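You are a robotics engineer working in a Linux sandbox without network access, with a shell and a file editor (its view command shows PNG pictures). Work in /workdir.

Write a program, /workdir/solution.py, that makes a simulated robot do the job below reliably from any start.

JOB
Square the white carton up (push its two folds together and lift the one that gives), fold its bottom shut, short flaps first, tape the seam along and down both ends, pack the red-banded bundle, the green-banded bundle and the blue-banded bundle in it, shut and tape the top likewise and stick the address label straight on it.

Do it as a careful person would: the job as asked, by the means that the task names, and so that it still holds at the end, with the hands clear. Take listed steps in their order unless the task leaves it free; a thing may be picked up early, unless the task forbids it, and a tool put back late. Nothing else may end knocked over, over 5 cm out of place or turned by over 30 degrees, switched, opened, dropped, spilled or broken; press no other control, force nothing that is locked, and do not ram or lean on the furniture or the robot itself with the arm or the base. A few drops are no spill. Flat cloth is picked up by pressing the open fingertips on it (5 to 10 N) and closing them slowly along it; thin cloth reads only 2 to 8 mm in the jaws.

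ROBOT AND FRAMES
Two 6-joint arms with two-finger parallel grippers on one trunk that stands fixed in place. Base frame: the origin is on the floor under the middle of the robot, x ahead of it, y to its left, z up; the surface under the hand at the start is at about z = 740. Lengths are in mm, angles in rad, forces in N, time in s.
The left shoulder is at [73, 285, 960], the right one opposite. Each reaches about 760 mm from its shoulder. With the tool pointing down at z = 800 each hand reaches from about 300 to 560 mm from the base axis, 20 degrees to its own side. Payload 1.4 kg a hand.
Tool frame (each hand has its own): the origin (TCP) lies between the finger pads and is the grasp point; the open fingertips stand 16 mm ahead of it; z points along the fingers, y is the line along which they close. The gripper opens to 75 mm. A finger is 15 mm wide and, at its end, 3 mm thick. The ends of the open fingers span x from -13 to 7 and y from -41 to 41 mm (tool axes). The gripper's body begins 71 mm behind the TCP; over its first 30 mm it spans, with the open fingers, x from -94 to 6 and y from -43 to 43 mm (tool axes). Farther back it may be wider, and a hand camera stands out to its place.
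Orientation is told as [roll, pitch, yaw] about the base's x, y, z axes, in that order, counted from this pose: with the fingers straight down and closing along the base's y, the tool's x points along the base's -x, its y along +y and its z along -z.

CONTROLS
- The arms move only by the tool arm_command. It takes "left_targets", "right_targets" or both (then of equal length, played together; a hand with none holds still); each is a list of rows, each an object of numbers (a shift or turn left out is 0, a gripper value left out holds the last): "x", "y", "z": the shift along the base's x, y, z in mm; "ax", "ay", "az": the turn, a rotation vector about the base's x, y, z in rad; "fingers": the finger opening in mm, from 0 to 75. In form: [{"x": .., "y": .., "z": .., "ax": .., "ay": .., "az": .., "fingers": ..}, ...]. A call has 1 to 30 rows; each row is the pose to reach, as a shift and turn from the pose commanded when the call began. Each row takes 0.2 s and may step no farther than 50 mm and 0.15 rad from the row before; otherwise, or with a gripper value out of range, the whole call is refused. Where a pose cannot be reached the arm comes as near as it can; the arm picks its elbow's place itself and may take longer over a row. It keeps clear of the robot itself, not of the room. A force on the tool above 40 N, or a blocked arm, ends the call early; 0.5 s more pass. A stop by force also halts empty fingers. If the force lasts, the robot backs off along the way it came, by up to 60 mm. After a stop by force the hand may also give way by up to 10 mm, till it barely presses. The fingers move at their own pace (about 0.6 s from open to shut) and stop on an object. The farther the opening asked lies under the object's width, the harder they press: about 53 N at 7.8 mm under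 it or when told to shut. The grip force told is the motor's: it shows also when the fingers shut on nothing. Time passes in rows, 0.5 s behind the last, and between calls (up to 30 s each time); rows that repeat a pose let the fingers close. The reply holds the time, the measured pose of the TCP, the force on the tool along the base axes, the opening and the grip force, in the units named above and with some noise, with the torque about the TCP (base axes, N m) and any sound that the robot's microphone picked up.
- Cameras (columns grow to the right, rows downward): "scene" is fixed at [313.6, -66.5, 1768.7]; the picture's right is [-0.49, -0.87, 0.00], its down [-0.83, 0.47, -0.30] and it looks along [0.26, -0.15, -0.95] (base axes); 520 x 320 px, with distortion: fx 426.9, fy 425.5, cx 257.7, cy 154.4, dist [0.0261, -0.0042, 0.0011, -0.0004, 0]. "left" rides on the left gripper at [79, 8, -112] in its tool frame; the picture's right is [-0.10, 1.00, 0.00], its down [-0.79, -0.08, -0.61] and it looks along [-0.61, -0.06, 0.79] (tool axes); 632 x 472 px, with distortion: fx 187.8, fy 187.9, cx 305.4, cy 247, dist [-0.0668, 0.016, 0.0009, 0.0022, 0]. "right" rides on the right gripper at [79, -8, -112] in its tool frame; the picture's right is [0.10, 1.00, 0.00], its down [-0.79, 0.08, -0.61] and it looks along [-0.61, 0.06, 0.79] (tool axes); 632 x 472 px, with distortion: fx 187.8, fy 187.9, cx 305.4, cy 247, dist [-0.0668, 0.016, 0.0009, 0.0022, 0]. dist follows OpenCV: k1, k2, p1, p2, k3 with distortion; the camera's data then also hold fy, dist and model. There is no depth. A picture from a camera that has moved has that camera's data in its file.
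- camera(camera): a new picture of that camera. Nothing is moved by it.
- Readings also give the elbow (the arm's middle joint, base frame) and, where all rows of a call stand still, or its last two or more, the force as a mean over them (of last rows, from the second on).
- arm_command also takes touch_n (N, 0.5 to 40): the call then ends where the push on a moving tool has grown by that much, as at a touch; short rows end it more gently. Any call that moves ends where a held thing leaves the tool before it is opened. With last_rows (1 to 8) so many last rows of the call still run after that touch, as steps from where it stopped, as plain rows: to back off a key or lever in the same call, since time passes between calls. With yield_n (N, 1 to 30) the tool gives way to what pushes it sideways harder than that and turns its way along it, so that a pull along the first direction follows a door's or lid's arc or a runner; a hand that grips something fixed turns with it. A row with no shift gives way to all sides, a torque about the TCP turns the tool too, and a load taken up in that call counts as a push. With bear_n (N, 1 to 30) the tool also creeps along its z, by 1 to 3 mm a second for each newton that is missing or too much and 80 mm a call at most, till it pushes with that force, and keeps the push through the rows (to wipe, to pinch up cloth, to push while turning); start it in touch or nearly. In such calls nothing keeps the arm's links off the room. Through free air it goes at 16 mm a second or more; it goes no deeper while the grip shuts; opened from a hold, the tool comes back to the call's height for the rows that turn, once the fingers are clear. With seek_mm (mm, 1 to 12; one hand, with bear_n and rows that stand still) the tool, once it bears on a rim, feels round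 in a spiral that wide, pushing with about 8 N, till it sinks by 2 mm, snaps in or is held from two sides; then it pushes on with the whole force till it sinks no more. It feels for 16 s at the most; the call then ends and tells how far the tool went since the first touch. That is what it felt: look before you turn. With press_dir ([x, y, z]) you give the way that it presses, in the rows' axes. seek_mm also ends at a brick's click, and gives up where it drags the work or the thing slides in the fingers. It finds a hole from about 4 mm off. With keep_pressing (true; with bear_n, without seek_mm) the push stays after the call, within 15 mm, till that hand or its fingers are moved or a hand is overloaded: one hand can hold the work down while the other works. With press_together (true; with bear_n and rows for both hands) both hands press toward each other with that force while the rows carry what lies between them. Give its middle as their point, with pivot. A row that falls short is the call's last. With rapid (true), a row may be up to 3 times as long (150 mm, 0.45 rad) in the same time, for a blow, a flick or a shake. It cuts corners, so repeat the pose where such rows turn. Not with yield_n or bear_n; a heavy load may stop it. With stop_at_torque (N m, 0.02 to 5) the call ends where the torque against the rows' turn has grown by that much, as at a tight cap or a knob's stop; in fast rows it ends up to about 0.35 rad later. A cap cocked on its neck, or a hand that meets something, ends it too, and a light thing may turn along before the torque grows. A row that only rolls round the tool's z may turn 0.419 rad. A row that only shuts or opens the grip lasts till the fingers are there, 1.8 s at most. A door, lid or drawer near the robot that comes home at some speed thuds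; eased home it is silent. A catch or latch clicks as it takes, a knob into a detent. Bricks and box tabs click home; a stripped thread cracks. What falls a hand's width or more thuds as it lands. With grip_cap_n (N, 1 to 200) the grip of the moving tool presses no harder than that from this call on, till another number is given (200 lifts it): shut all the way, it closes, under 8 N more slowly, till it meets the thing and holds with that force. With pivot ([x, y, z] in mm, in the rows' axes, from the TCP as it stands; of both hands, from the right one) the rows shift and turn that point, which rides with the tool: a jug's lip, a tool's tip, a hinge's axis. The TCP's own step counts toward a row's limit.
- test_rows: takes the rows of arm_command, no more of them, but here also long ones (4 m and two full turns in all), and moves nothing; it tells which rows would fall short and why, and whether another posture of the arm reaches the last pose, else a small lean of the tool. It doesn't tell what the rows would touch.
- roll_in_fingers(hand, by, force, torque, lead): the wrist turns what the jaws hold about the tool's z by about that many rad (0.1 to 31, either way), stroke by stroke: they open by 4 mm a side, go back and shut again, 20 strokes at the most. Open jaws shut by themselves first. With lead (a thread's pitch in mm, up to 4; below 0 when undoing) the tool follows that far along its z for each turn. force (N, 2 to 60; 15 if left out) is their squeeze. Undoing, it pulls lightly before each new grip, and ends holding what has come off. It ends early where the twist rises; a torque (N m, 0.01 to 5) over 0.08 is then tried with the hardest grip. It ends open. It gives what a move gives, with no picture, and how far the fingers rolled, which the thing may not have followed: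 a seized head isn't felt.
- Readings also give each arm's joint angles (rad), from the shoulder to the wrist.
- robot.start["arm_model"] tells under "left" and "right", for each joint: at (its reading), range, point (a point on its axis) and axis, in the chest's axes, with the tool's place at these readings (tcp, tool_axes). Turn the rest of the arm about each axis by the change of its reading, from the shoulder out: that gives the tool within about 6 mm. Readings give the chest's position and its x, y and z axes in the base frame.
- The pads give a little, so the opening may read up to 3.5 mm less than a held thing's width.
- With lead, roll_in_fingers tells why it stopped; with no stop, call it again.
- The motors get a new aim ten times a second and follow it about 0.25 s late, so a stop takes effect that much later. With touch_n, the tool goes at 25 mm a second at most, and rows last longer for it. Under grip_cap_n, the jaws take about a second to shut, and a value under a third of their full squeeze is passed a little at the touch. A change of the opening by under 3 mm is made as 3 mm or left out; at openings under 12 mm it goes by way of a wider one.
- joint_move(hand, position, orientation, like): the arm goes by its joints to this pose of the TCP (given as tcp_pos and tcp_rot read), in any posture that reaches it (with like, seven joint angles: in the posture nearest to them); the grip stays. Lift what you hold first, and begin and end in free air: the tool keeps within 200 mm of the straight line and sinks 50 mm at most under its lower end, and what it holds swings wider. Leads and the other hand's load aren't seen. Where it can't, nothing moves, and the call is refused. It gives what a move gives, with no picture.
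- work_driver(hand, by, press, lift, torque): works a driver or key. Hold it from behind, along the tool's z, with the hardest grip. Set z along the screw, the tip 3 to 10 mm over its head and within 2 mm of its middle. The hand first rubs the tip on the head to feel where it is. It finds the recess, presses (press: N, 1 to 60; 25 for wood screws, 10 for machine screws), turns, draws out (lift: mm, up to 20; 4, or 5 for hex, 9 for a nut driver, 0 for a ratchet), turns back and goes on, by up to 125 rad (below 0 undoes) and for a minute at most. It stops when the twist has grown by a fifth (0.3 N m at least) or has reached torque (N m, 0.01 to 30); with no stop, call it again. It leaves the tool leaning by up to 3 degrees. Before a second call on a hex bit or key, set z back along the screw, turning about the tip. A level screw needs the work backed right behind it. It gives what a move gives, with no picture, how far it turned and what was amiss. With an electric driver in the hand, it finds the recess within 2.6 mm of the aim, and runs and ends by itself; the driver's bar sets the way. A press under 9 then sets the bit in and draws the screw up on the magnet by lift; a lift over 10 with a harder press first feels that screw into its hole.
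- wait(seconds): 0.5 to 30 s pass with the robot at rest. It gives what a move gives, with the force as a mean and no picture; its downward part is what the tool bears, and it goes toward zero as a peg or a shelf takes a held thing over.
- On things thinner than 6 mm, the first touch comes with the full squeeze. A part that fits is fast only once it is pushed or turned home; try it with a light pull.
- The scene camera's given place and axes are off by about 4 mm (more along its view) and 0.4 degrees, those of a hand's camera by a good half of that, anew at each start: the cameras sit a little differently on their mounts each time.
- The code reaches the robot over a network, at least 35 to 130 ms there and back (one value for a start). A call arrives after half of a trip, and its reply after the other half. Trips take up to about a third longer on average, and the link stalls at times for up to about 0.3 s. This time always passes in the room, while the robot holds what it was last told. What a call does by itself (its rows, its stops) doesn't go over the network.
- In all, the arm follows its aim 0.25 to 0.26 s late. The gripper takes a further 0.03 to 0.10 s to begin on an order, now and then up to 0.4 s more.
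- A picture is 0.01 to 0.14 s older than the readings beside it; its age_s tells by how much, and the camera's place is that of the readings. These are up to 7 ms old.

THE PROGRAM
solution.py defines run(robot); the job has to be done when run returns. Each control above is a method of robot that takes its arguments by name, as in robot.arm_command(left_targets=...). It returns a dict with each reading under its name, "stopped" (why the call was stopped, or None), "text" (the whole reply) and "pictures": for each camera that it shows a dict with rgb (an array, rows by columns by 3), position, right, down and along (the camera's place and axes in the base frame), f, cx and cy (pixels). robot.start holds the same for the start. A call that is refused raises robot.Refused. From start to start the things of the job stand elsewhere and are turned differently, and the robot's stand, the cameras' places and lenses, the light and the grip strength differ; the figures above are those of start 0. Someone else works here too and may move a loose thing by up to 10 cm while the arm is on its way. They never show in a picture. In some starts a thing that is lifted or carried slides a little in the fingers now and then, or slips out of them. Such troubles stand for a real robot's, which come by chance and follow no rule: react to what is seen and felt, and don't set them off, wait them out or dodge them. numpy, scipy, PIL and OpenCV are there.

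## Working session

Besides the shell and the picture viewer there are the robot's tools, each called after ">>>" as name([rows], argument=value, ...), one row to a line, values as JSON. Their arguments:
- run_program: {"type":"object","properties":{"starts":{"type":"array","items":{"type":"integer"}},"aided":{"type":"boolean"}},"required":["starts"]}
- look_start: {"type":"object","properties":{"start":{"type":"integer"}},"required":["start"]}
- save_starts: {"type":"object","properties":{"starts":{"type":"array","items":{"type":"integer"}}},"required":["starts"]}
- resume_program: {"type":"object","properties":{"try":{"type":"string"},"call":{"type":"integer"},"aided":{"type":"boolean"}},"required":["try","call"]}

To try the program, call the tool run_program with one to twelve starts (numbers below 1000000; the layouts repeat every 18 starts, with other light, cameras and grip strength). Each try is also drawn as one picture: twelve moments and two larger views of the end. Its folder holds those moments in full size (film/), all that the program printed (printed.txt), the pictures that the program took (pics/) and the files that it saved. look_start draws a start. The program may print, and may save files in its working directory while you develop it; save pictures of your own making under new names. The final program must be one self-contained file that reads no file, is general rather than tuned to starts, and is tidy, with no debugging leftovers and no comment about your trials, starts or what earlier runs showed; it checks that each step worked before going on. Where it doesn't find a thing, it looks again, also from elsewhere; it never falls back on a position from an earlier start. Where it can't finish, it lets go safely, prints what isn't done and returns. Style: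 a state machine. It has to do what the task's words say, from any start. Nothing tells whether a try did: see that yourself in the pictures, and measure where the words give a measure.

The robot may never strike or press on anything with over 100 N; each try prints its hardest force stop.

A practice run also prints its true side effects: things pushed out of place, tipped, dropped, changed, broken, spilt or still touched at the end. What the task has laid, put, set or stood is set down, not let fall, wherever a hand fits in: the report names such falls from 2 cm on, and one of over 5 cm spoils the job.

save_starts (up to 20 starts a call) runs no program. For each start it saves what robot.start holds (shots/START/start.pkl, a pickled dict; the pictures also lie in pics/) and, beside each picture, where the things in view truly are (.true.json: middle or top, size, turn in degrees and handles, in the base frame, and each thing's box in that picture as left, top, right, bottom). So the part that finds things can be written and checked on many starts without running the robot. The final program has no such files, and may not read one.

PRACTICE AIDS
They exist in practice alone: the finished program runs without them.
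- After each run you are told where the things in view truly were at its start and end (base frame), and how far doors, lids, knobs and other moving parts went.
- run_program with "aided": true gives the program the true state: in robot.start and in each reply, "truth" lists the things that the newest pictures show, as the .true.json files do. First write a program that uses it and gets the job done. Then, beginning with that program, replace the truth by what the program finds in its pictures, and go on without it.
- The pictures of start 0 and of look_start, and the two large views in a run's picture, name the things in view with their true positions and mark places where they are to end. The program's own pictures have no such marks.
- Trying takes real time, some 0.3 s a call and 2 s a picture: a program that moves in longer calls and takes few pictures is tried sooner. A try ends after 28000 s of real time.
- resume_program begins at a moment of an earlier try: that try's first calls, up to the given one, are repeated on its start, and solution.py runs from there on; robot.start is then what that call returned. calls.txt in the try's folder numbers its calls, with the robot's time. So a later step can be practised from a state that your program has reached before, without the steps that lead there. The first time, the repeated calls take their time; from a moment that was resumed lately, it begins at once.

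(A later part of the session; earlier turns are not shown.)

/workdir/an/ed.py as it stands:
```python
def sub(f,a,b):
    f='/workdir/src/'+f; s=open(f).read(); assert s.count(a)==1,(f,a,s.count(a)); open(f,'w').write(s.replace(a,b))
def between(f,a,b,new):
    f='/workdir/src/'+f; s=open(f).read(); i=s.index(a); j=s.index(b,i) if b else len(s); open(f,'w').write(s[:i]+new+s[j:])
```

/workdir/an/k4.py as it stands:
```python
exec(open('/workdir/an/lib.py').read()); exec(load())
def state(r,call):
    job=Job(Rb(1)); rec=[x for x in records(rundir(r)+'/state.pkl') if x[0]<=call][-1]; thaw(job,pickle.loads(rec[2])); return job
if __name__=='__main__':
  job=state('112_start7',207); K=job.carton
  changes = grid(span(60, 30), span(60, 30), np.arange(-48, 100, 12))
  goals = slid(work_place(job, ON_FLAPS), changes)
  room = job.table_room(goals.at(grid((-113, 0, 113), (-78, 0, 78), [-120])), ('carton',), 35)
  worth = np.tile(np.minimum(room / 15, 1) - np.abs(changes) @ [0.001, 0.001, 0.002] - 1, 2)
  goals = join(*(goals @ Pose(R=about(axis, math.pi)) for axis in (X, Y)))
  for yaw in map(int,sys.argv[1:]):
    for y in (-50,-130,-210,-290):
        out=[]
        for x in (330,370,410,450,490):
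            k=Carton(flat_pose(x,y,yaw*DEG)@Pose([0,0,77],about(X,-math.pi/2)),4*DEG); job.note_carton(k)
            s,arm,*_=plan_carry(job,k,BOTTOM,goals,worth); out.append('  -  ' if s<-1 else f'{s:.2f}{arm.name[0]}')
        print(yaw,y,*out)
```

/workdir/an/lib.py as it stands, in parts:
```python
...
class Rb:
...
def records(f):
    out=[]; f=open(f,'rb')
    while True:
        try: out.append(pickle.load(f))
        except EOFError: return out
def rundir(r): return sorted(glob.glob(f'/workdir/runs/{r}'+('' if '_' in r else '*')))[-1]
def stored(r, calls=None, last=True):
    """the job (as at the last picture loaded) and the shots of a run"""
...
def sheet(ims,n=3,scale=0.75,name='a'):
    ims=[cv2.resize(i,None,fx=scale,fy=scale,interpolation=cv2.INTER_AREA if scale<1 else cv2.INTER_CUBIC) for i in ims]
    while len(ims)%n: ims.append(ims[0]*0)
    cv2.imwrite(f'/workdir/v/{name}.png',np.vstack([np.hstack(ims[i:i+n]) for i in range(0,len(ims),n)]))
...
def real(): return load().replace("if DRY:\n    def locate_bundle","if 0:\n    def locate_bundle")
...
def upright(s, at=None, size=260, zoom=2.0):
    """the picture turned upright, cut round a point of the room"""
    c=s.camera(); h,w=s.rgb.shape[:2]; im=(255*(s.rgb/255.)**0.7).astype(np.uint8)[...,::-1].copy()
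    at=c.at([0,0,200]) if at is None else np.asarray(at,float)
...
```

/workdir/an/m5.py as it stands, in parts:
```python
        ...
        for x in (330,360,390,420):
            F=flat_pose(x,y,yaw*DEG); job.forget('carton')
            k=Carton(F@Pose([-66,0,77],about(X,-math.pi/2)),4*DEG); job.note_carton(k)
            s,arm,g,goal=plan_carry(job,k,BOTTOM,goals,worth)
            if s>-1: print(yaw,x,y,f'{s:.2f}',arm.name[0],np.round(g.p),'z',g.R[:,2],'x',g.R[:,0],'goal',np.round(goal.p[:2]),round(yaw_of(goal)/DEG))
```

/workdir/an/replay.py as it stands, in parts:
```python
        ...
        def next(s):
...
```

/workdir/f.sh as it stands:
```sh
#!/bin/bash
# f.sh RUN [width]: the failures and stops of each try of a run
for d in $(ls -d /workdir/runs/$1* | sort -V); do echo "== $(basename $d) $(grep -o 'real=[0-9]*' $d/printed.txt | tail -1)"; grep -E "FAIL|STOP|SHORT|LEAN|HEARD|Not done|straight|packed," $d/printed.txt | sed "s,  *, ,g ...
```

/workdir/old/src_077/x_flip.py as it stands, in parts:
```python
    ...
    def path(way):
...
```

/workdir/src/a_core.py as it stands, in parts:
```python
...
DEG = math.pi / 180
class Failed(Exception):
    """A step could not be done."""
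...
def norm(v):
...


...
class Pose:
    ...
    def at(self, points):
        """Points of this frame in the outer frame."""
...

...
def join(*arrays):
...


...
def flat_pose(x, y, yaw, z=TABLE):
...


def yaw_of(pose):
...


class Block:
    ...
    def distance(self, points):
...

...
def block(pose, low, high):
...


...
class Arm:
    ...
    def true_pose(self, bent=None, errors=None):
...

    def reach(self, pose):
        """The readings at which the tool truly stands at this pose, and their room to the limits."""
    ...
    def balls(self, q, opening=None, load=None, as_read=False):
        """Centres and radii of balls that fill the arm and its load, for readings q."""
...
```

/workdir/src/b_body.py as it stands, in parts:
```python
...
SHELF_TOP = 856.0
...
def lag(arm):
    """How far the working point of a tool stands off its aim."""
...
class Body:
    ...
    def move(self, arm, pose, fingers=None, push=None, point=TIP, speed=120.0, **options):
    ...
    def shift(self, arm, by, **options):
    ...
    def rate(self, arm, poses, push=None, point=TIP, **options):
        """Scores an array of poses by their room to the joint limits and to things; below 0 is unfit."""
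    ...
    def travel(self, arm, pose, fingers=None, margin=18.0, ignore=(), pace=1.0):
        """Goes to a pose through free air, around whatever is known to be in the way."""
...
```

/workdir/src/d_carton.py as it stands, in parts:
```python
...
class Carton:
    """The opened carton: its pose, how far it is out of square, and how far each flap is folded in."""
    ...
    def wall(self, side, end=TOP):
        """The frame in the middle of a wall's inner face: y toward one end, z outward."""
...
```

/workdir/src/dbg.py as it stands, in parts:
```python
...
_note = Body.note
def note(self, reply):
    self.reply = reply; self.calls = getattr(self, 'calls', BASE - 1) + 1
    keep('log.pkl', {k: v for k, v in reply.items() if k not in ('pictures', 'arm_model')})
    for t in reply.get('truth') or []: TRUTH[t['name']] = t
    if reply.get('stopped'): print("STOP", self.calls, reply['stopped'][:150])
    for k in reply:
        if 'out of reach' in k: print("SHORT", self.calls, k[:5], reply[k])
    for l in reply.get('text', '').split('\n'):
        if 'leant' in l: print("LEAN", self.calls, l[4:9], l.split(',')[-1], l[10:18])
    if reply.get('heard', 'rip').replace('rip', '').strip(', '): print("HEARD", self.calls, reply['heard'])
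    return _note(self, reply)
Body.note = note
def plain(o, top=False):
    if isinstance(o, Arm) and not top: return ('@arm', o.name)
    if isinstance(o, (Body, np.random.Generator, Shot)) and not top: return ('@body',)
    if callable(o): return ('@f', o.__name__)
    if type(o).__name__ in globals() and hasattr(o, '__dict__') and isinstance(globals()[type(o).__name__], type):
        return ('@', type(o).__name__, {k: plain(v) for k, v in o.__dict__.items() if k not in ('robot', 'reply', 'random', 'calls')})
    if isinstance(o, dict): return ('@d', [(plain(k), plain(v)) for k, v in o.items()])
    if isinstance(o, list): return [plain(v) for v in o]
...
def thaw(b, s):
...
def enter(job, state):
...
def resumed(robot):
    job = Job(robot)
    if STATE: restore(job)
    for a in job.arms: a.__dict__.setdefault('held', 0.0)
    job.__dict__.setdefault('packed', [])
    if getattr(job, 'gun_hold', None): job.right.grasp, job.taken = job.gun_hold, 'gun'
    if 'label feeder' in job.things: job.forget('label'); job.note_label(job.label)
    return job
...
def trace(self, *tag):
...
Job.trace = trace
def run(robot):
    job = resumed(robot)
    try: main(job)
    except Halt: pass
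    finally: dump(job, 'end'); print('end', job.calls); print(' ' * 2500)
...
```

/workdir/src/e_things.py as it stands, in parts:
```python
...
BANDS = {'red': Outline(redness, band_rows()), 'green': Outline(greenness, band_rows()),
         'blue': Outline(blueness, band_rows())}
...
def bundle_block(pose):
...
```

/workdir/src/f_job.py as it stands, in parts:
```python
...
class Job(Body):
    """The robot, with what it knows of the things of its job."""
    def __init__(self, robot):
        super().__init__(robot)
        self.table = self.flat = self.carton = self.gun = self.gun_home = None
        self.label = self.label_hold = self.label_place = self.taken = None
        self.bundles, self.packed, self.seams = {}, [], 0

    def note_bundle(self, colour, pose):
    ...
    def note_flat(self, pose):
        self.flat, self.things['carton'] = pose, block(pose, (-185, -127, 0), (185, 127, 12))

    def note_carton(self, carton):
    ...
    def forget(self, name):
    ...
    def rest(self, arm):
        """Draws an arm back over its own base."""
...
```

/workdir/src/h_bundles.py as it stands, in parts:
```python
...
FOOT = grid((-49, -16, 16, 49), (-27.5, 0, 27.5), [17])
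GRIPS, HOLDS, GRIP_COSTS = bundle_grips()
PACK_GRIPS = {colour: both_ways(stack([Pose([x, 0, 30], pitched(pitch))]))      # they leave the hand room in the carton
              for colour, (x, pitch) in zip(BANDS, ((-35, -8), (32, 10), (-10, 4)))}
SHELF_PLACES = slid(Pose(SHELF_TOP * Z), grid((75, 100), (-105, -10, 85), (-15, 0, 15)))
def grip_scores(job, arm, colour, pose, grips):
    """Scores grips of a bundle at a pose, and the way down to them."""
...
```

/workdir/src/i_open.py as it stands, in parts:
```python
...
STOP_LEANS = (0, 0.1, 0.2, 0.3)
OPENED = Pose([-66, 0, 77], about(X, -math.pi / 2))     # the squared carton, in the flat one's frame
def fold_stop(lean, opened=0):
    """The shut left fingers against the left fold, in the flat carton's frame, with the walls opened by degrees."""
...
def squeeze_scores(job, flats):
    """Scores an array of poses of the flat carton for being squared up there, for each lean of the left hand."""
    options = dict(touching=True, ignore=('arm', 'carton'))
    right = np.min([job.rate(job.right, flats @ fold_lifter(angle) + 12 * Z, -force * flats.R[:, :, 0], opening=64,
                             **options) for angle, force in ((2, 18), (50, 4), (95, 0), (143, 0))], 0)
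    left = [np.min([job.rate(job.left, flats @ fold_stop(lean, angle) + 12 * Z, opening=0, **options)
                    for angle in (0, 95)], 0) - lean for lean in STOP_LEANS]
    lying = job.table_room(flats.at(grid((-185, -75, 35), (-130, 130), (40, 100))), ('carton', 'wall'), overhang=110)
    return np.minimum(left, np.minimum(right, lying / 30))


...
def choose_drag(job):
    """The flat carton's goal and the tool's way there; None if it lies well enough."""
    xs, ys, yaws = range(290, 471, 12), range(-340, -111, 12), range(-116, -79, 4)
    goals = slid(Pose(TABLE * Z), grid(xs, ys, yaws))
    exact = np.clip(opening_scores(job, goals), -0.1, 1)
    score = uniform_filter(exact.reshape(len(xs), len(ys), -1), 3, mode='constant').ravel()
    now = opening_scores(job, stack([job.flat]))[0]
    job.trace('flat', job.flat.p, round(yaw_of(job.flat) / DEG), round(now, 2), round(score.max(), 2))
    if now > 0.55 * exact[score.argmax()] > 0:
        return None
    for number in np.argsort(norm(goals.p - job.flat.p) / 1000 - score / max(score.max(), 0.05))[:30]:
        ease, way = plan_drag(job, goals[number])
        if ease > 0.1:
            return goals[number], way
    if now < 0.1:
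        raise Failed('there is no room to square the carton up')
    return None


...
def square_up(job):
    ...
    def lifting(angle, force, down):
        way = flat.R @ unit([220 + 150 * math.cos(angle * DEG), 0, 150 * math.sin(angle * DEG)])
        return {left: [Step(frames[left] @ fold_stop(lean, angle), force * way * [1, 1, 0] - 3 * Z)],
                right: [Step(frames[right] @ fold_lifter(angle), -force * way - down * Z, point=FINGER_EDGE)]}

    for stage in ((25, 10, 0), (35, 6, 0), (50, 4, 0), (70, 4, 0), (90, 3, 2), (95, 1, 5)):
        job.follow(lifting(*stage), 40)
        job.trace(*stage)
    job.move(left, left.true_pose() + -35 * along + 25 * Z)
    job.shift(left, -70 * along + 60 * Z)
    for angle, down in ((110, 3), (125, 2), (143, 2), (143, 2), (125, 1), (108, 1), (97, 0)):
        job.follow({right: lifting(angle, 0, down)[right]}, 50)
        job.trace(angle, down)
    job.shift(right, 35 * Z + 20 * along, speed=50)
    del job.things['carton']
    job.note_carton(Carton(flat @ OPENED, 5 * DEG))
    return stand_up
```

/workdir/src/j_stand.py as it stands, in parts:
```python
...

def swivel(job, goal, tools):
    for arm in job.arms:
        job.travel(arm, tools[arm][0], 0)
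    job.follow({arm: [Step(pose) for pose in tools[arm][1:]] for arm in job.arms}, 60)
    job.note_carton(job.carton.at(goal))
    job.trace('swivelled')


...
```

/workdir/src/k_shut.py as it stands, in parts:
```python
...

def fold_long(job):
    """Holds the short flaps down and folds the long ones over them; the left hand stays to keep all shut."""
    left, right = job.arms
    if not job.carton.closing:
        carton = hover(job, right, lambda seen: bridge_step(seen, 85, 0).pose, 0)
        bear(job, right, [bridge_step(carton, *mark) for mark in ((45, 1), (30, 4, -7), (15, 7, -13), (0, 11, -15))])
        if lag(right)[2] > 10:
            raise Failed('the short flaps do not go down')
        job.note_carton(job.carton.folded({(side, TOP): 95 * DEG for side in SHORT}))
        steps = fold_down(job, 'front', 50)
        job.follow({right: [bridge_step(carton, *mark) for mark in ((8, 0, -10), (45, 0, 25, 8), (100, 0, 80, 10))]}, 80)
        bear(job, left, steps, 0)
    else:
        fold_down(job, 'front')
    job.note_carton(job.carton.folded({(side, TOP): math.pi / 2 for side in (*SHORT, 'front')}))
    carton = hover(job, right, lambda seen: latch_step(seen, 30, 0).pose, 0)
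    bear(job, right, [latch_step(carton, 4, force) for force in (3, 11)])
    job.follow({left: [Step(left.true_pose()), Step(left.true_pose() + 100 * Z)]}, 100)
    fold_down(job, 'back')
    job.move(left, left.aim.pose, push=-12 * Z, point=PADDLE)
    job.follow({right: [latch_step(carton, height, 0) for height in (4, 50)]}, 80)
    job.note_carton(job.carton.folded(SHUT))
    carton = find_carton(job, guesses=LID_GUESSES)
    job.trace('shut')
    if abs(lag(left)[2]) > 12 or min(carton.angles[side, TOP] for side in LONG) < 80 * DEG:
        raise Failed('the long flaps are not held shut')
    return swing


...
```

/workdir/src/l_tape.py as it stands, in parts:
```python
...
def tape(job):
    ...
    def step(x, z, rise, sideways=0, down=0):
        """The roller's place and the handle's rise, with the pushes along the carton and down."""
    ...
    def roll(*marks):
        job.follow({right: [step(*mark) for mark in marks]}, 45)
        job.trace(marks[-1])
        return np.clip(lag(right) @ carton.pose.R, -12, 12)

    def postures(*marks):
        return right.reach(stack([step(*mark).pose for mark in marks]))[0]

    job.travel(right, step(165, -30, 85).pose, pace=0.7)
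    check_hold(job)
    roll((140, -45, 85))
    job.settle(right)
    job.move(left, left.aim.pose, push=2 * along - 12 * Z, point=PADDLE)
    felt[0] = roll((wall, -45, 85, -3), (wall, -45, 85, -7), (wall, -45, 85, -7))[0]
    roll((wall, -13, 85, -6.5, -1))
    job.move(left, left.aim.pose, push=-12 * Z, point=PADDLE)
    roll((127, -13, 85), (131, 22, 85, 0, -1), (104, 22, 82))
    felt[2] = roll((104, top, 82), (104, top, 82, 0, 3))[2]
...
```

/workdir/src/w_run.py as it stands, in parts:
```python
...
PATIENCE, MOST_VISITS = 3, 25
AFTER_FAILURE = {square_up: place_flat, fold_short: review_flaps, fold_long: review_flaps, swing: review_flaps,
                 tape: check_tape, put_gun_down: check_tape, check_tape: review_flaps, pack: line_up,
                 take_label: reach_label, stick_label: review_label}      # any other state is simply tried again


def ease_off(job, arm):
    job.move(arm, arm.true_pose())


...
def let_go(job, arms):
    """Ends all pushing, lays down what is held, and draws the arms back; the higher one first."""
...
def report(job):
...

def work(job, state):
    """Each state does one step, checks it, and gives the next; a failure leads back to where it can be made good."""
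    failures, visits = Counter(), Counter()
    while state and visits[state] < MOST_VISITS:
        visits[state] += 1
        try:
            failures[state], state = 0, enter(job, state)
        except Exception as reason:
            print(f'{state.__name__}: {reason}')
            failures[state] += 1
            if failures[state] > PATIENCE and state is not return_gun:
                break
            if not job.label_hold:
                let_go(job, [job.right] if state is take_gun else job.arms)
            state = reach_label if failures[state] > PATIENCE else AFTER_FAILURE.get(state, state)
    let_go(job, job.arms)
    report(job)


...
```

```bash
cd /workdir && for s in 1 11; do grep -v '^ *$' runs/112_start$s/printed.txt | sed -n '/-> tape/,/-> put_gun/p' | grep -E "^   \[|HEARD" | sed 's/ yaw / /; s/ th .*| l/ l/; s/  */ /g; s/\. / /g' | cut -c1-100 | head -42 | awk '{printf "%s;", $0} END {print ""}' | sed 's/;/\n/g' | grep -v steady | cut -c1-90; done | paste - - | cut -c1-180
```

```text
 [331] hold [-87.25 -25.81 -4.31] [-0.04 0.1 0.18] | [ 491 -144 866.] -86 l-0,-1,-6 r-0,1,	 [332] (140, -45, 85) | [ 491 -144 866.] -86 l-0,-1,-6 r1,-1,-1
 [337] (np.float64(125.5), -45, 85, -7) | [ 491 -143 866.] -86 l1,-2,-6 r1,2,-1	 [338] (np.float64(125.5), -13, 85, -6.5, -1) | [ 491 -143 866.] -86 l1,-2,-6 r-0,2,-4
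 [340] (104, 22, 82) | [ 491 -143 866.] -86 l-1,-1,-6 r-3,2,2	 [341] (104, 15.5, 82, 0, 3) | [ 491 -143 866.] -86 l-1,-0,-6 r-2,-5,-7
 [342] (104, 15.5, 82, 0, 7) | [ 491 -143 866.] -86 l-1,-1,-6 r-2,0,-0	 [343] (25, 15.5, 82, -1, 7) | [ 491 -143 866.] -86 l-1,-1,-6 r-9,1,-0
 [347] (-104, 15.5, 18, -1, 7) | [ 490 -139 869.] -86 [ 0.03 -0 1 ] l1,3,-0 r-6,5,2	 [348] (-133, -21, -10) | [ 489 -144 866.] -86 l1,3,-0 r3,-0,-2
 [357] (np.float64(-125.5), -21, -10, 3) | [ 489 -144 866.] -86 l-1,-2,-2 r5,-1,-3	 [359] (np.float64(-125.5), -21, -10, 7.5) | [ 489 -145 866.] -85 l-0,-2,-2 r1,-2,-3
 [360] (np.float64(-125.5), -63, 0, 7.5, 1) | [ 489 -145 866.] -85 l-0,-2,-2 r1,-1,-7	 [361] (np.float64(-125.5), -63, 0) | [ 489 -144 866.] -85 l-0,-2,-2 r-1,1,-0
 [365] (-190, -30, 35) | [ 490 -156 866.] -85 l-0,0,-0 r-2,7,4	 [592] hold [-79.66 -25.49 -8.38] [ 0.11 -1.74 -0.16] | [ 502 -151 792.] -80 l-6,-1,-0 r-2
 [593] (140, -45, 85) | [ 502 -151 792.] -80 l-6,-1,-0 r1,2,1	 [597] (np.float64(125.5), -45, 85, -7) | [ 502 -151 792.] -80 l-5,-2,-0 r-3,-1,-2
 [598] (np.float64(125.5), -13, 85, -6.5, -1) | [ 502 -151 792.] -80 l-5,-2,-0 r-0,-0,-2	 [600] (104, 22, 82) | [ 502 -151 792.] -80 l-6,-1,-0 r0,-2,-3
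 [601] (104, 15.5, 82, 0, 3) | [ 502 -151 792.] -80 l-6,-1,-1 r0,-6,-5	 [602] (104, 15.5, 82, 0, 7) | [ 502 -151 792.] -80 l-6,-1,-1 r1,-3,-0
 [603] (25, 15.5, 82, -1, 7) | [ 502 -151 792.] -80 l-5,-1,-1 r-3,-1,-0	 [607] (-104, 15.5, 18, -1, 7) | [ 502 -151 792.] -80 l1,0,-2 r-1,4,2
 [608] (-133, -21, -10) | [ 502 -151 792.] -80 l1,0,-2 r2,1,2	 [615] (np.float64(-125.5), -21, -10, 3) | [ 502 -151 792.] -80 l2,-1,-0 r5,-4,-7
 [617] (np.float64(-125.5), -21, -10, 7.5) | [ 502 -151 792.] -80 l0,1,0 r0,-4,-7	HEARD 618 rip, snap, rip
 [618] (np.float64(-125.5), -63, 0, 7.5, 1) | [ 502 -151 792.] -80 l0,1,0 r-0,-4,-11	 [619] (np.float64(-125.5), -63, 0) | [ 502 -151 792.] -80 l0,1,0 r-1,-2,-6
 [623] (-190, -30, 35) | [ 504 -157 792.] -81 l-1,1,-1 r2,4,-1	
 [421] hold [-88.94 -24.77 -8 ] [-0.12 -0.67 0.03] | [ 478 -153 866.] -89 l-1,2,-3 r1,-1,-	 [422] (140, -45, 85) | [ 478 -153 866.] -89 l-1,2,-3 r1,0,1
 [426] (np.float64(125.5), -45, 85, -7) | [ 478 -152 866.] -89 l-1,1,-3 r-1,-1,-0	 [427] (np.float64(125.5), -13, 85, -6.5, -1) | [ 478 -152 866.] -89 l-1,1,-3 r-0,-2,-2
 [429] (104, 22, 82) | [ 478 -152 866.] -89 l-2,2,-3 r0,-1,-1	 [430] (104, 15.5, 82, 0, 3) | [ 478 -152 866.] -89 l-2,2,-3 r-0,-2,-2
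 [431] (104, 15.5, 82, 0, 7) | [ 478 -153 866.] -89 l-1,2,-3 r1,-2,-1	 [432] (25, 15.5, 82, -1, 7) | [ 478 -152 866.] -89 l-1,2,-3 r-3,-2,-0
 [436] (-104, 15.5, 18, -1, 7) | [ 475 -152 866.] -89 l-0,1,-3 r-1,-0,-1	 [437] (-133, -21, -10) | [ 474 -156 866.] -89 l-0,1,-3 r1,1,-1
 [444] (np.float64(-125.5), -21, -10, 3) | [ 475 -156 866.] -89 l-1,1,-2 r-2,1,-1	 [446] (np.float64(-125.5), -21, -10, 7.5) | [ 475 -156 866.] -89 l-1,3,-2 r0,0,-0
 [447] (np.float64(-125.5), -63, 0, 7.5, 1) | [ 475 -156 866.] -89 l-2,3,-2 r-0,-0,-2	 [448] (np.float64(-125.5), -63, 0) | [ 475 -156 866.] -89 l-2,3,-2 r-1,1,0
 [452] (-190, -30, 35) | [ 475 -167 866.] -88 l1,1,-1 r0,3,6	 [691] hold [-88.63 -25.36 -7.49] [-0.03 0.28 -0.3 ] | [ 479 -140 792.] -84 l-1,-2,0 r1,-1
 [692] (140, -45, 85) | [ 479 -140 792.] -84 l-1,-2,0 r2,0,2	 [696] (np.float64(125.5), -45, 85, -7) | [ 480 -140 792.] -84 l1,-4,-0 r-2,1,-0
 [697] (np.float64(125.5), -13, 85, -6.5, -1) | [ 479 -140 792.] -85 l1,-4,-0 r-1,2,-3	 [699] (104, 22, 82) | [ 479 -140 792.] -85 l-1,-2,0 r-3,2,-2
 [700] (104, 15.5, 82, 0, 3) | [ 479 -140 792.] -85 l-1,-2,0 r-2,-3,-6	 [701] (104, 15.5, 82, 0, 7) | [ 479 -140 792.] -85 l-1,-2,-0 r-3,-0,-0
 [702] (25, 15.5, 82, -1, 7) | [ 479 -140 792.] -85 l-1,-2,-0 r-6,2,-0	 [706] (-104, 15.5, 18, -1, 7) | [ 479 -140 792.] -85 l1,-0,-1 r-1,-1,4
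 [707] (-133, -21, -10) | [ 479 -140 792.] -85 l1,-0,-1 r2,-4,-6	 [715] (np.float64(-125.5), -21, -10, 3) | [ 479 -140 792.] -85 l1,-1,-1 r6,-5,-5
 [717] (np.float64(-125.5), -21, -10, 7.5) | [ 479 -140 792.] -85 l-1,0,-0 r0,-4,-6	HEARD 718 rip, snap, rip
 [718] (np.float64(-125.5), -63, 0, 7.5, 1) | [ 479 -140 792.] -85 l-1,0,-0 r1,-3,-3	 [719] (np.float64(-125.5), -63, 0) | [ 479 -140 792.] -85 l-1,0,-0 r-1,-1,-5
 [723] (-190, -30, 35) | [ 480 -145 792.] -84 l3,1,-0 r1,1,-1	
```

```bash
cd /workdir && grep -v '^ *$' runs/112_start11/printed.txt | grep -E "left \[|right \[" | cut -c1-100; grep -v '^ *$' runs/112_start1/printed.txt | grep -E "left \[|right \[" | cut -c1-100; cat > an/m9.py <<'EOF'
exec(open('/workdir/an/lib.py').read()); exec(real())
ims=[]
for r in ('112_start11','112_start1'):
    import re
    calls=[int(m) for m in re.findall(r'\[(\d+)\] left \[',open(rundir(r)+'/printed.txt').read())]
    job,S=stored(r,calls)
    for s in S:
        job2,(s,)=stored(r,[s.call]); ims.append(upright(s,job2.carton.wall('left').at([0,10,3]),150,3))
sheet(ims,4,0.9)
EOF
python3 an/m9.py
```

```text
   [467] right [10  8  8  8] [0 0 0 0] | [ 475. -167.  866.] yaw -88  th 92 L90 R90 F90 B90 | l0,-0,
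   [470] left [8 7 8 8] [0 0 0 0] | [ 475. -167.  866.] yaw -88  th 92 L90 R90 F90 B90 | l-4,-2,1 r-
   [738] right [9 9 8 8] [0 0 0 0] | [ 480. -145.  792.] yaw -84  th 88 L90 R90 F90 B90 | l3,1,-1 r-
   [741] left [8 8 8 8] [0 0 0 0] | [ 480. -145.  792.] yaw -84  th 88 L90 R90 F90 B90 | l-4,1,1 r-0
   [793] 0.7891666666666668 left [  3. -59.   0.] [ 0.  0. -1.] 15 | [ 449. -193.  792.] yaw -85  th
   [380] right [9 9 8 8] [0 0 0 0] | [ 490. -156.  866.] yaw -85  th 92 L90 R90 F90 B90 | l0,-0,-1 r
   [383] left [8 8 8 8] [0 0 0 0] | [ 490. -156.  866.] yaw -85  th 92 L90 R90 F90 B90 | l-3,-1,-1 r
   [637] right [8 8 8 8] [0 0 0 0] | [ 504. -157.  792.] yaw -81  th 88 L90 R90 F90 B90 | l-2,1,-1 r
   [640] left [8 9 8 8] [0 0 0 0] | [ 504. -157.  792.] yaw -81  th 88 L90 R90 F90 B90 | l-3,0,-0 r-
   [669] 0.7024204546420793 left [ 29.7  -54.31   0.  ] [ 0.  0. -1.] 15 | [ 431. -209.  792.] yaw -
```

View /workdir/v/a.png

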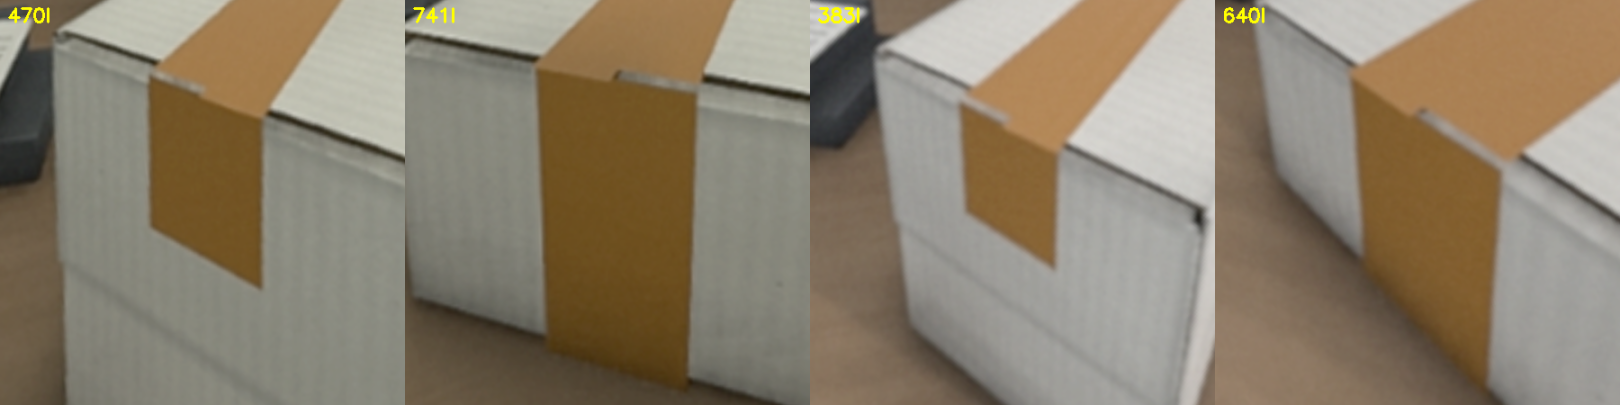

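```bash
cd /workdir && sed -i "s/\] left \\\\\[/] right \\\\[/; s/wall('left')/wall('right')/" an/m9.py && python3 an/m9.py
```

```text
(no output)
```

View /workdir/v/a.png

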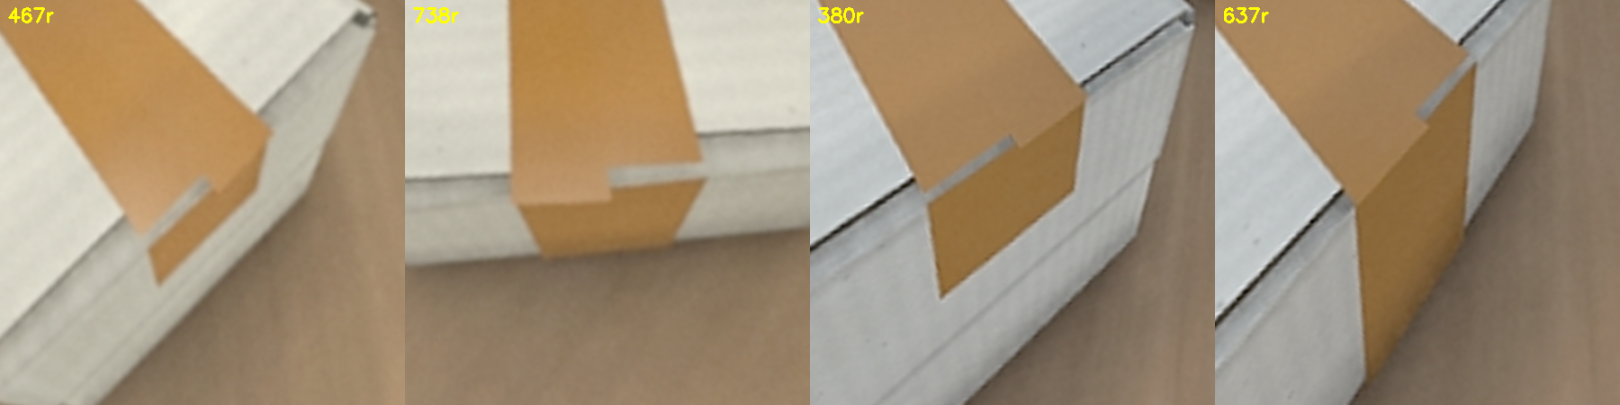

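```bash
cd /workdir && cat > /tmp/e.py <<'EOF'
import sys; sys.path.insert(0,'/workdir/an')
from ed import *
f='/workdir/src/l_tape.py'; s=open(f).read()
s=s.replace('-63,','-55,').replace(', -45, 85',', -41, 85'); open(f,'w').write(s)
sub('l_tape.py', '''        job.trace(marks[-1])
''', '''        job.trace(*np.round(marks[-1]))
        if norm(lag(right)) > 28:
            raise Failed('the carton gives way under the gun')
''')
sub('l_tape.py', '''    job.travel(right, step(165, -30, 85).pose, pace=0.7)
''', '''    if not holds_lid(job):
        raise Failed('the left hand has lost its hold on the flaps')
    job.travel(right, step(165, -30, 85).pose, pace=0.7)
''')
sub('k_shut.py', '''def fold_long(job):''', '''def holds_lid(job):
    """Whether the left hand still bears on the shut flaps."""
    return job.left.aim.push is not None and abs(lag(job.left)[2]) < 12


def fold_long(job):''')
sub('k_shut.py', "if abs(lag(left)[2]) > 12 or min(", "if not holds_lid(job) or min(")
between('w_run.py', "AFTER_FAILURE = ", "def ease_off", '''AFTER_FAILURE = {square_up: place_flat, fold_short: review_flaps, fold_long: review_flaps, swing: review_flaps,
                 take_gun: review_flaps, tape: check_tape, put_gun_down: check_tape, check_tape: review_flaps,
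                 pack: line_up, take_label: reach_label, stick_label: review_label}     # other states are tried again


''')
between('w_run.py', "def work(job, state):", "def run(robot)", '''def recover(job, state):
    """Lets go as far as is needed after a state has failed, and gives the state in which that can be made good."""
    if state is take_gun and holds_lid(job):
        let_go(job, [job.right])
        return take_gun
    if not job.label_hold:
        let_go(job, job.arms)
    return AFTER_FAILURE.get(state, state)


def work(job, state):
    """Each state does one step, checks it, and gives the next."""
    failures = Counter()
    while state and job.visits[state] < MOST_VISITS:
        job.visits[state] += 1
        try:
            failures[state], state = 0, enter(job, state)
        except Exception as reason:
            print(f'{state.__name__}: {reason}')
            failures[state] += 1
            if failures[state] <= PATIENCE:
                state = recover(job, state)
            elif state is return_gun:
                let_go(job, job.arms)
                state = reach_label
            else:
                break
    let_go(job, job.arms)
    report(job)


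''')
sub('f_job.py', "self.bundles, self.packed, self.seams = {}, [], 0", "self.bundles, self.packed, self.seams, self.visits = {}, [], 0, Counter()")
sub('i_open.py', "if now > 0.55 * exact[score.argmax()] > 0:", "if now > (0.75 - 0.04 * job.visits[place_flat]) * exact[score.argmax()] > 0:")
sub('i_open.py', '''    job.move(left, left.true_pose() + -35 * along + 25 * Z)
    job.shift(left, -70 * along + 60 * Z)
''', '''    job.forget('carton')
    job.note_carton(Carton(flat @ OPENED, 5 * DEG))
    job.move(left, left.true_pose() + -18 * along + 18 * Z)
    job.rest(left)
''')
sub('i_open.py', '''    del job.things['carton']
    job.note_carton(Carton(flat @ OPENED, 5 * DEG))
    return stand_up''', '''    return stand_up''')
sub('i_open.py', '''    left = [np.min([job.rate(job.left, flats @ fold_stop(lean, angle) + 12 * Z, opening=0, **options)
                    for angle in (0, 95)], 0) - lean for lean in STOP_LEANS]''',
'''    left = [np.min([job.rate(job.left, flats @ (fold_stop(lean, angle) + (-back, 0, 12)), opening=0, **options)
                    for angle, back in ((0, 0), (95, 10))], 0) - lean for lean in STOP_LEANS]''')
sub('f_job.py', '''        self.flat, self.things['carton'] = pose, block(pose, (-185, -127, 0), (185, 127, 12))''',
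'''        self.forget('carton')
        self.flat, self.carton, self.things['carton'] = pose, None, block(pose, (-185, -127, 0), (185, 127, 12))''')
sub('j_stand.py', '''def swivel(job, goal, tools):
''', '''def swivel(job, goal, tools):
    job.rest(job.right)
''')
sub('dbg.py', '''    return _note(self, reply)
''', '''    _note(self, reply)
    for a in self.arms if getattr(self, 'things', None) and self.left.q is not None and self.right.q is not None else ():
        c, r = a.balls(a.q, a.opening)
        for n in ('wall', 'leaflet', 'feeder head'):
            d = (self.things[n].distance(c) - r).min() if n in self.things else 99
            if d < 2 and NEAR.get((a.name, n)) != round(d): print('NEAR', self.calls, a.name, n, round(d)); NEAR[a.name, n] = round(d)
    return reply
NEAR = {}
''')
sub('dbg.py', "    job.__dict__.setdefault('packed', [])\n", "    job.__dict__.setdefault('packed', []); job.visits = Counter()\n")
EOF
python3 /tmp/e.py; sed -i 's/LEAN|HEARD/LEAN|NEAR|HEARD/' f.sh; grep -v '^ *$' runs/112_start3/printed.txt | cut -c1-150 | head -20; cat an/calls.py | head -20
```

```text
[0] -> survey t=0 real=0
   locate 4 0.76 
   locate 4 0.89 
   locate 4 0.97 
   locate 4 0.91 (-13 -8 0.2) z-0
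   locate 4 0.89 
   locate 4 0.96 
   locate 59 0.82 
   locate 59 0.91 
   locate 59 0.97 
   locate 59 0.97 (-17 -6 -0.2) z-0
   locate 59 0.94 
   locate 59 0.96 
[69] -> shelve t=0 real=739
   locate 72 1.00 
   locate 85 0.98 
[85] -> shelve t=0 real=772
   locate 87 1.00 
   locate 100 0.81 
[100] -> shelve t=0 real=809
"""calls.py RUN_startN a b [hands]: the readings of some calls"""
import sys,pickle,re,numpy as np
np.set_printoptions(precision=0,suppress=True)
d='/workdir/runs/'+sys.argv[1]; f=open(d+'/log.pkl','rb'); L=[]
while True:
    try: L.append(pickle.load(f))
    except EOFError: break
m=re.findall(r'^BASE = (\d+)',open(d+'/solution.py').read(),re.M); base=int(m[-1]) if m else 0
for k in range(int(sys.argv[2]),int(sys.argv[3])+1):
    l=L[k-base]; s=f"{k} t{l.get('t',0):.1f}"
    for h in ('left','right'):
        if h[0] in (sys.argv[4] if len(sys.argv)>4 else 'lr') and h+'_tcp_pos' in l: s+=f" {h[0]}{np.array(l[h+'_tcp_pos'])} F{np.array(l[h+'_contact_force'])} o{l[h+'_opening']:.1f}"
    if len(sys.argv)>5: s+=' '+' '.join(f"{np.array(t['centre'])}{t.get('yaw',0):.0f}" for t in l.get('truth') or [] if sys.argv[5] in t['name'])
    print(re.sub(' +',' ',s).replace('. ',' ').replace('.]',']').replace('[ ','['))
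```

```bash
cd /workdir && cat > an/m10.py <<'EOF'
__name__='x'; exec(open('/workdir/an/k4.py').read())
r=sys.argv[1]; S=records(rundir(r)+'/state.pkl')
for call,tag,fz in S[:int(sys.argv[2])]:
    if tag!='shelve': continue
    job=Job(Rb(1)); thaw(job,pickle.loads(fz)); print(call,*[f'{c}{np.round(p.p)}{yaw_of(p)/DEG:.0f}' for c,p in job.bundles.items()])
job.__dict__.setdefault('visits',Counter())
colour=sys.argv[3]; pose=job.bundles[colour]
for arm in job.arms:
    sc=grip_scores(job,arm,colour,pose,GRIPS); t=np.where(sc > 0.15, np.minimum(sc, 0.8) - GRIP_COSTS, -9); print(arm.name,'usable',(t.max(1)>0.4).sum(),(t.max(1)>0.1).sum(),(t.max(1)>-1).sum())
room = np.min([np.full(len(SHELF_PLACES.p), 60.0)]+ [bundle_block(pose).distance(SHELF_PLACES.at(FOOT)).min(-1) for other, pose in job.bundles.items() if other != colour], 0)
grips = PACK_GRIPS[colour]
ease = np.minimum(*(job.right.reach(SHELF_PLACES[:, None] @ grips + height * Z)[1] for height in (0, 60)))
for k in range(len(room)): print(SHELF_PLACES.p[k,:2],round(yaw_of(SHELF_PLACES[k])/DEG),round(room[k]),ease[k],grip_scores(job, job.right, colour, SHELF_PLACES[k], grips))
EOF
python3 an/m10.py 112_start3 9 blue
```

```text
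69 red[516.  45. 740.]23 green[359. -66. 740.]52 blue[ 504. -124.  740.]-29
85 red[100.  84. 856.]-14 green[359. -66. 740.]52 blue[ 504. -124.  740.]-29
100 red[100.  84. 856.]-14 green[ 102. -108.  856.]-14 blue[ 504. -124.  740.]-29
115 red[100.  84. 856.]-14 green[ 102. -108.  856.]-14 blue[ 503. -126.  740.]120
130 red[100.  84. 856.]-14 green[ 102. -108.  856.]-14 blue[ 503. -125.  740.]90
143 red[100.  84. 856.]-14 green[ 102. -108.  856.]-14 blue[ 502. -126.  740.]90
159 red[100.  84. 856.]-14 green[ 102. -108.  856.]-14 blue[ 503. -125.  740.]90
175 red[100.  84. 856.]-14 green[ 102. -108.  856.]-14 blue[ 503. -125.  740.]90
left usable 10 20 40
right usable 38 79 93
[  75. -105.] -15 -17 [0.31 0.3 ] [-0.69 -0.33]
[  75. -105.] 0 -17 [0.3 0.3] [ 0.07 -0.4 ]
[  75. -105.] 15 -17 [0.3  0.31] [ 0.85 -0.66]
[ 75. -10.] -15 32 [0.36 0.33] [-1.07 -1.18]
[ 75. -10.] 0 31 [0.34 0.35] [-1.09 -1.25]
[ 75. -10.] 15 22 [0.32 0.33] [-1.06 -1.17]
[75. 85.] -15 -17 [0.28 0.21] [ 0.68 -0.65]
[75. 85.] 0 -17 [0.24 0.25] [-0.39 -0.81]
[75. 85.] 15 -17 [0.2  0.29] [-0.85 -1.1 ]
[ 100. -105.] -15 -17 [0.31 0.31] [0.55 0.52]
[ 100. -105.] 0 -17 [0.31 0.31] [0.79 0.84]
[ 100. -105.] 15 -17 [0.3  0.25] [0.74 0.47]
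[100. -10.] -15 36 [0.35 0.33] [0.22 0.08]
[100. -10.] 0 29 [0.33 0.35] [0.19 0.  ]
[100. -10.] 15 16 [0.31 0.24] [0.23 0.08]
[100.  85.] -15 -17 [0.27 0.22] [0.95 0.5 ]
[100.  85.] 0 -17 [0.23 0.26] [0.44 0.25]
[100.  85.] 15 -17 [0.18 0.23] [0.37 0.12]
```

```bash
cd /workdir && cat > an/m11.py <<'EOF'
__name__='x'; exec(open('/workdir/an/k4.py').read())
job=state('112_start3',100)
for y in (-110,-100,-15,-10,80,85):
  for x in (80,100,118):
    out=[]
    for colour in BANDS:
        job.forget('bundle')
        for o,yy in zip([c for c in BANDS if c!=colour],[v for v in (-105,-10,85) if abs(v-y)>40]): job.note_bundle(o,flat_pose(108,yy,0,SHELF_TOP))
        out.append(colour[0]+' '+' '.join(f'{grip_scores(job, job.right, colour, flat_pose(x,y,yaw*DEG,SHELF_TOP), PACK_GRIPS[colour]).max():5.2f}' for yaw in (-15,0,15)))
    print(f'{x:4d} {y:4d}',*out,sep=' | ')
EOF
python3 an/m11.py
```

```text
  80 -110 | r  0.98  0.98  1.00 | g  0.93  0.87  0.83 | b  0.00  0.39  0.94
 100 -110 | r  0.98  0.98  1.00 | g  0.91  0.85  0.81 | b  0.67  0.96  0.92
 118 -110 | r  0.98  0.79  1.00 | g  0.89  0.84  0.83 | b  0.99  0.97  1.00
  80 -100 | r  0.98  0.98  1.00 | g  0.94  0.87  0.82 | b -0.38 -0.07  0.94
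 100 -100 | r  0.98  0.98  1.00 | g  0.91  0.85  0.81 | b  0.51  0.71  0.92
 118 -100 | r  0.97  0.90  1.00 | g  0.89  0.84  0.83 | b  0.99  0.96  1.00
  80  -15 | r  0.93  0.93  0.69 | g  0.94  0.86  0.80 | b -0.81 -0.83 -0.80
 100  -15 | r  0.93  0.93  0.24 | g  0.92  0.85  0.79 | b  0.22  0.20  0.23
 118  -15 | r  0.93  0.93 -0.17 | g  0.90  0.83  0.78 | b  0.97  0.92  0.96
  80  -10 | r  0.93  0.93  0.71 | g  0.94  0.86  0.80 | b -0.81 -0.83 -0.80
 100  -10 | r  0.93  0.93  0.26 | g  0.92  0.85  0.79 | b  0.22  0.19  0.23
 118  -10 | r  0.92  0.92 -0.14 | g  0.90  0.83  0.78 | b  0.97  0.92  0.96
  80   80 | r  0.88  0.88  0.88 | g  0.92  0.84  0.77 | b  0.49 -0.50 -0.63
 100   80 | r  0.93  0.87  0.53 | g  0.90  0.82  0.76 | b  0.95  0.32  0.27
 118   80 | r  0.92  0.87  0.23 | g  0.89  0.81  0.65 | b  0.94  0.88  0.91
  80   85 | r  0.92  0.87  0.88 | g  0.92  0.84  0.77 | b  0.73 -0.29 -0.59
 100   85 | r  0.93  0.87  0.55 | g  0.90  0.82  0.73 | b  0.95  0.44  0.37
 118   85 | r  0.92  0.87  0.24 | g  0.88  0.81  0.55 | b  0.94  0.88  0.90
```

```bash
cd /workdir && python3 an/calls.py 112_start7 121 128 l blue; python3 an/calls.py 112_start7 136 145 l blue;  python3 an/calls.py 112_start7 150 156 l blue; python3 an/calls.py 112_start9 99 110 l green; python3 an/calls.py 112_start2 87 93 r banded | cut -c1-150
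```

```text
121 t226.2 l[635 4 801] F[-1 1 1] o72.2 [661 -11 757]154
122 t227.8 l[637 3 762] F[3 -2 0] o72.2 [661 -11 757]154
123 t228.9 l[635 4 758] F[10 -5 -1] o72.2 [661 -11 757]154
124 t229.9 l[632 5 758] F[8 -4 -2] o72.2 [661 -11 757]154
125 t230.8 l[635 4 765] F[-10 4 1] o72.2 [661 -11 757]154
126 t232.8 l[635 5 767] F[0 -0 -0] o54.2 [659 -11 758]155
127 t234.6 l[640 2 815] F[7 -4 -2] o0.0 [657 -10 757]154
128 t235.6 l[640 2 812] F[1 -1 -0] o0.0 [657 -10 757]154
136 t255.5 l[628 6 803] F[-0 0 0] o74.2 [657 -10 757]154
137 t256.4 l[631 4 800] F[-4 2 1] o74.2 [657 -10 757]154
138 t258.0 l[634 1 763] F[2 -0 2] o74.2 [657 -10 757]154
139 t258.9 l[632 3 757] F[10 -5 -2] o74.2 [657 -10 757]154
140 t259.9 l[627 6 758] F[4 -2 -1] o74.2 [657 -10 757]154
141 t261.1 l[632 3 769] F[9 -4 -2] o74.2 [657 -10 757]154
142 t262.2 l[632 4 768] F[0 -0 0] o74.2 [657 -10 757]154
143 t263.7 l[627 5 810] F[0 -1 -2] o74.2 [657 -10 757]154
144 t264.8 l[627 5 809] F[-0 0 -1] o74.2 [657 -10 757]154
145 t265.8 l[626 6 812] F[-6 4 -1] o74.2 [657 -10 757]154
150 t275.7 l[629 6 796] F[-11 5 0] o74.2 [657 -10 757]154
151 t276.6 l[631 4 800] F[8 -4 -1] o74.2 [657 -10 757]154
152 t278.2 l[630 3 764] F[2 -1 0] o74.2 [657 -10 757]154
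153 t280.1 l[628 4 759] F[-0 -0 0] o54.5 [656 -11 757]154
154 t281.7 l[630 3 803] F[9 -5 -1] o54.5 [657 -12 800]154
155 t287.8 l[106 -99 911] F[1 -3 -0] o54.5 [73 -109 900]16
156 t288.8 l[105 -96 912] F[-3 5 -2] o54.2 [70 -106 902]15
99 t221.0 l[316 237 1136] F[1 -1 0] o72.3 [691 24 757]-104
100 t0.0 [691 24 757]-104
101 t222.6 l[316 237 1136] F[-0 -0 -1] o72.3 [691 24 757]-104
102 t223.9 l[316 237 1136] F[-0 0 0] o72.3 [691 24 757]-104
103 t225.0 l[316 237 1136] F[0 -0 -0] o72.3 [691 24 757]-104
104 t226.2 l[316 237 1136] F[-1 -1 0] o72.3 [691 24 757]-104
105 t227.8 l[316 237 1136] F[0 0 0] o72.3 [691 24 757]-104
106 t229.7 l[316 237 1136] F[0 -1 -0] o72.3 [724 18 757]-118
107 t231.5 l[316 237 1136] F[1 -1 1] o72.3 [743 7 757]-137
108 t233.1 l[316 237 1136] F[0 -0 -1] o72.3 [743 7 757]-137
109 t234.2 l[316 236 1136] F[0 -1 0] o72.3 [743 7 757]-137
110 t235.3 l[316 236 1136] F[1 0 1] o72.3 [743 7 757]-137
87 t176.8 r[557 -160 811] F[10 3 0] o74.9 [113 -15 873]166 [546 -172 757]-129 [599 -282 757]128
88 t177.9 r[559 -160 819] F[-4 -2 -0] o74.9 [113 -15 873]166 [546 -172 757]-129 [599 -282 757]128
89 t178.9 r[558 -161 812] F[2 1 0] o74.9 [113 -15 873]166 [546 -172 757]-129 [599 -282 757]128
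90 t180.7 r[563 -159 779] F[-8 -2 1] o74.9 [113 -15 873]166 [546 -172 757]-129 [599 -282 757]128
91 t181.7 r[554 -160 771] F[-5 -2 -0] o74.9 [113 -15 873]166 [546 -172 757]-129 [599 -282 757]128
92 t183.0 r[544 -167 758] F[7 2 -1] o74.9 [113 -15 873]166 [545 -172 757]-130 [599 -282 757]128
93 t184.2 r[550 -164 760] F[9 4 1] o74.9 [113 -15 873]166 [545 -172 757]-130 [599 -282 757]128
```

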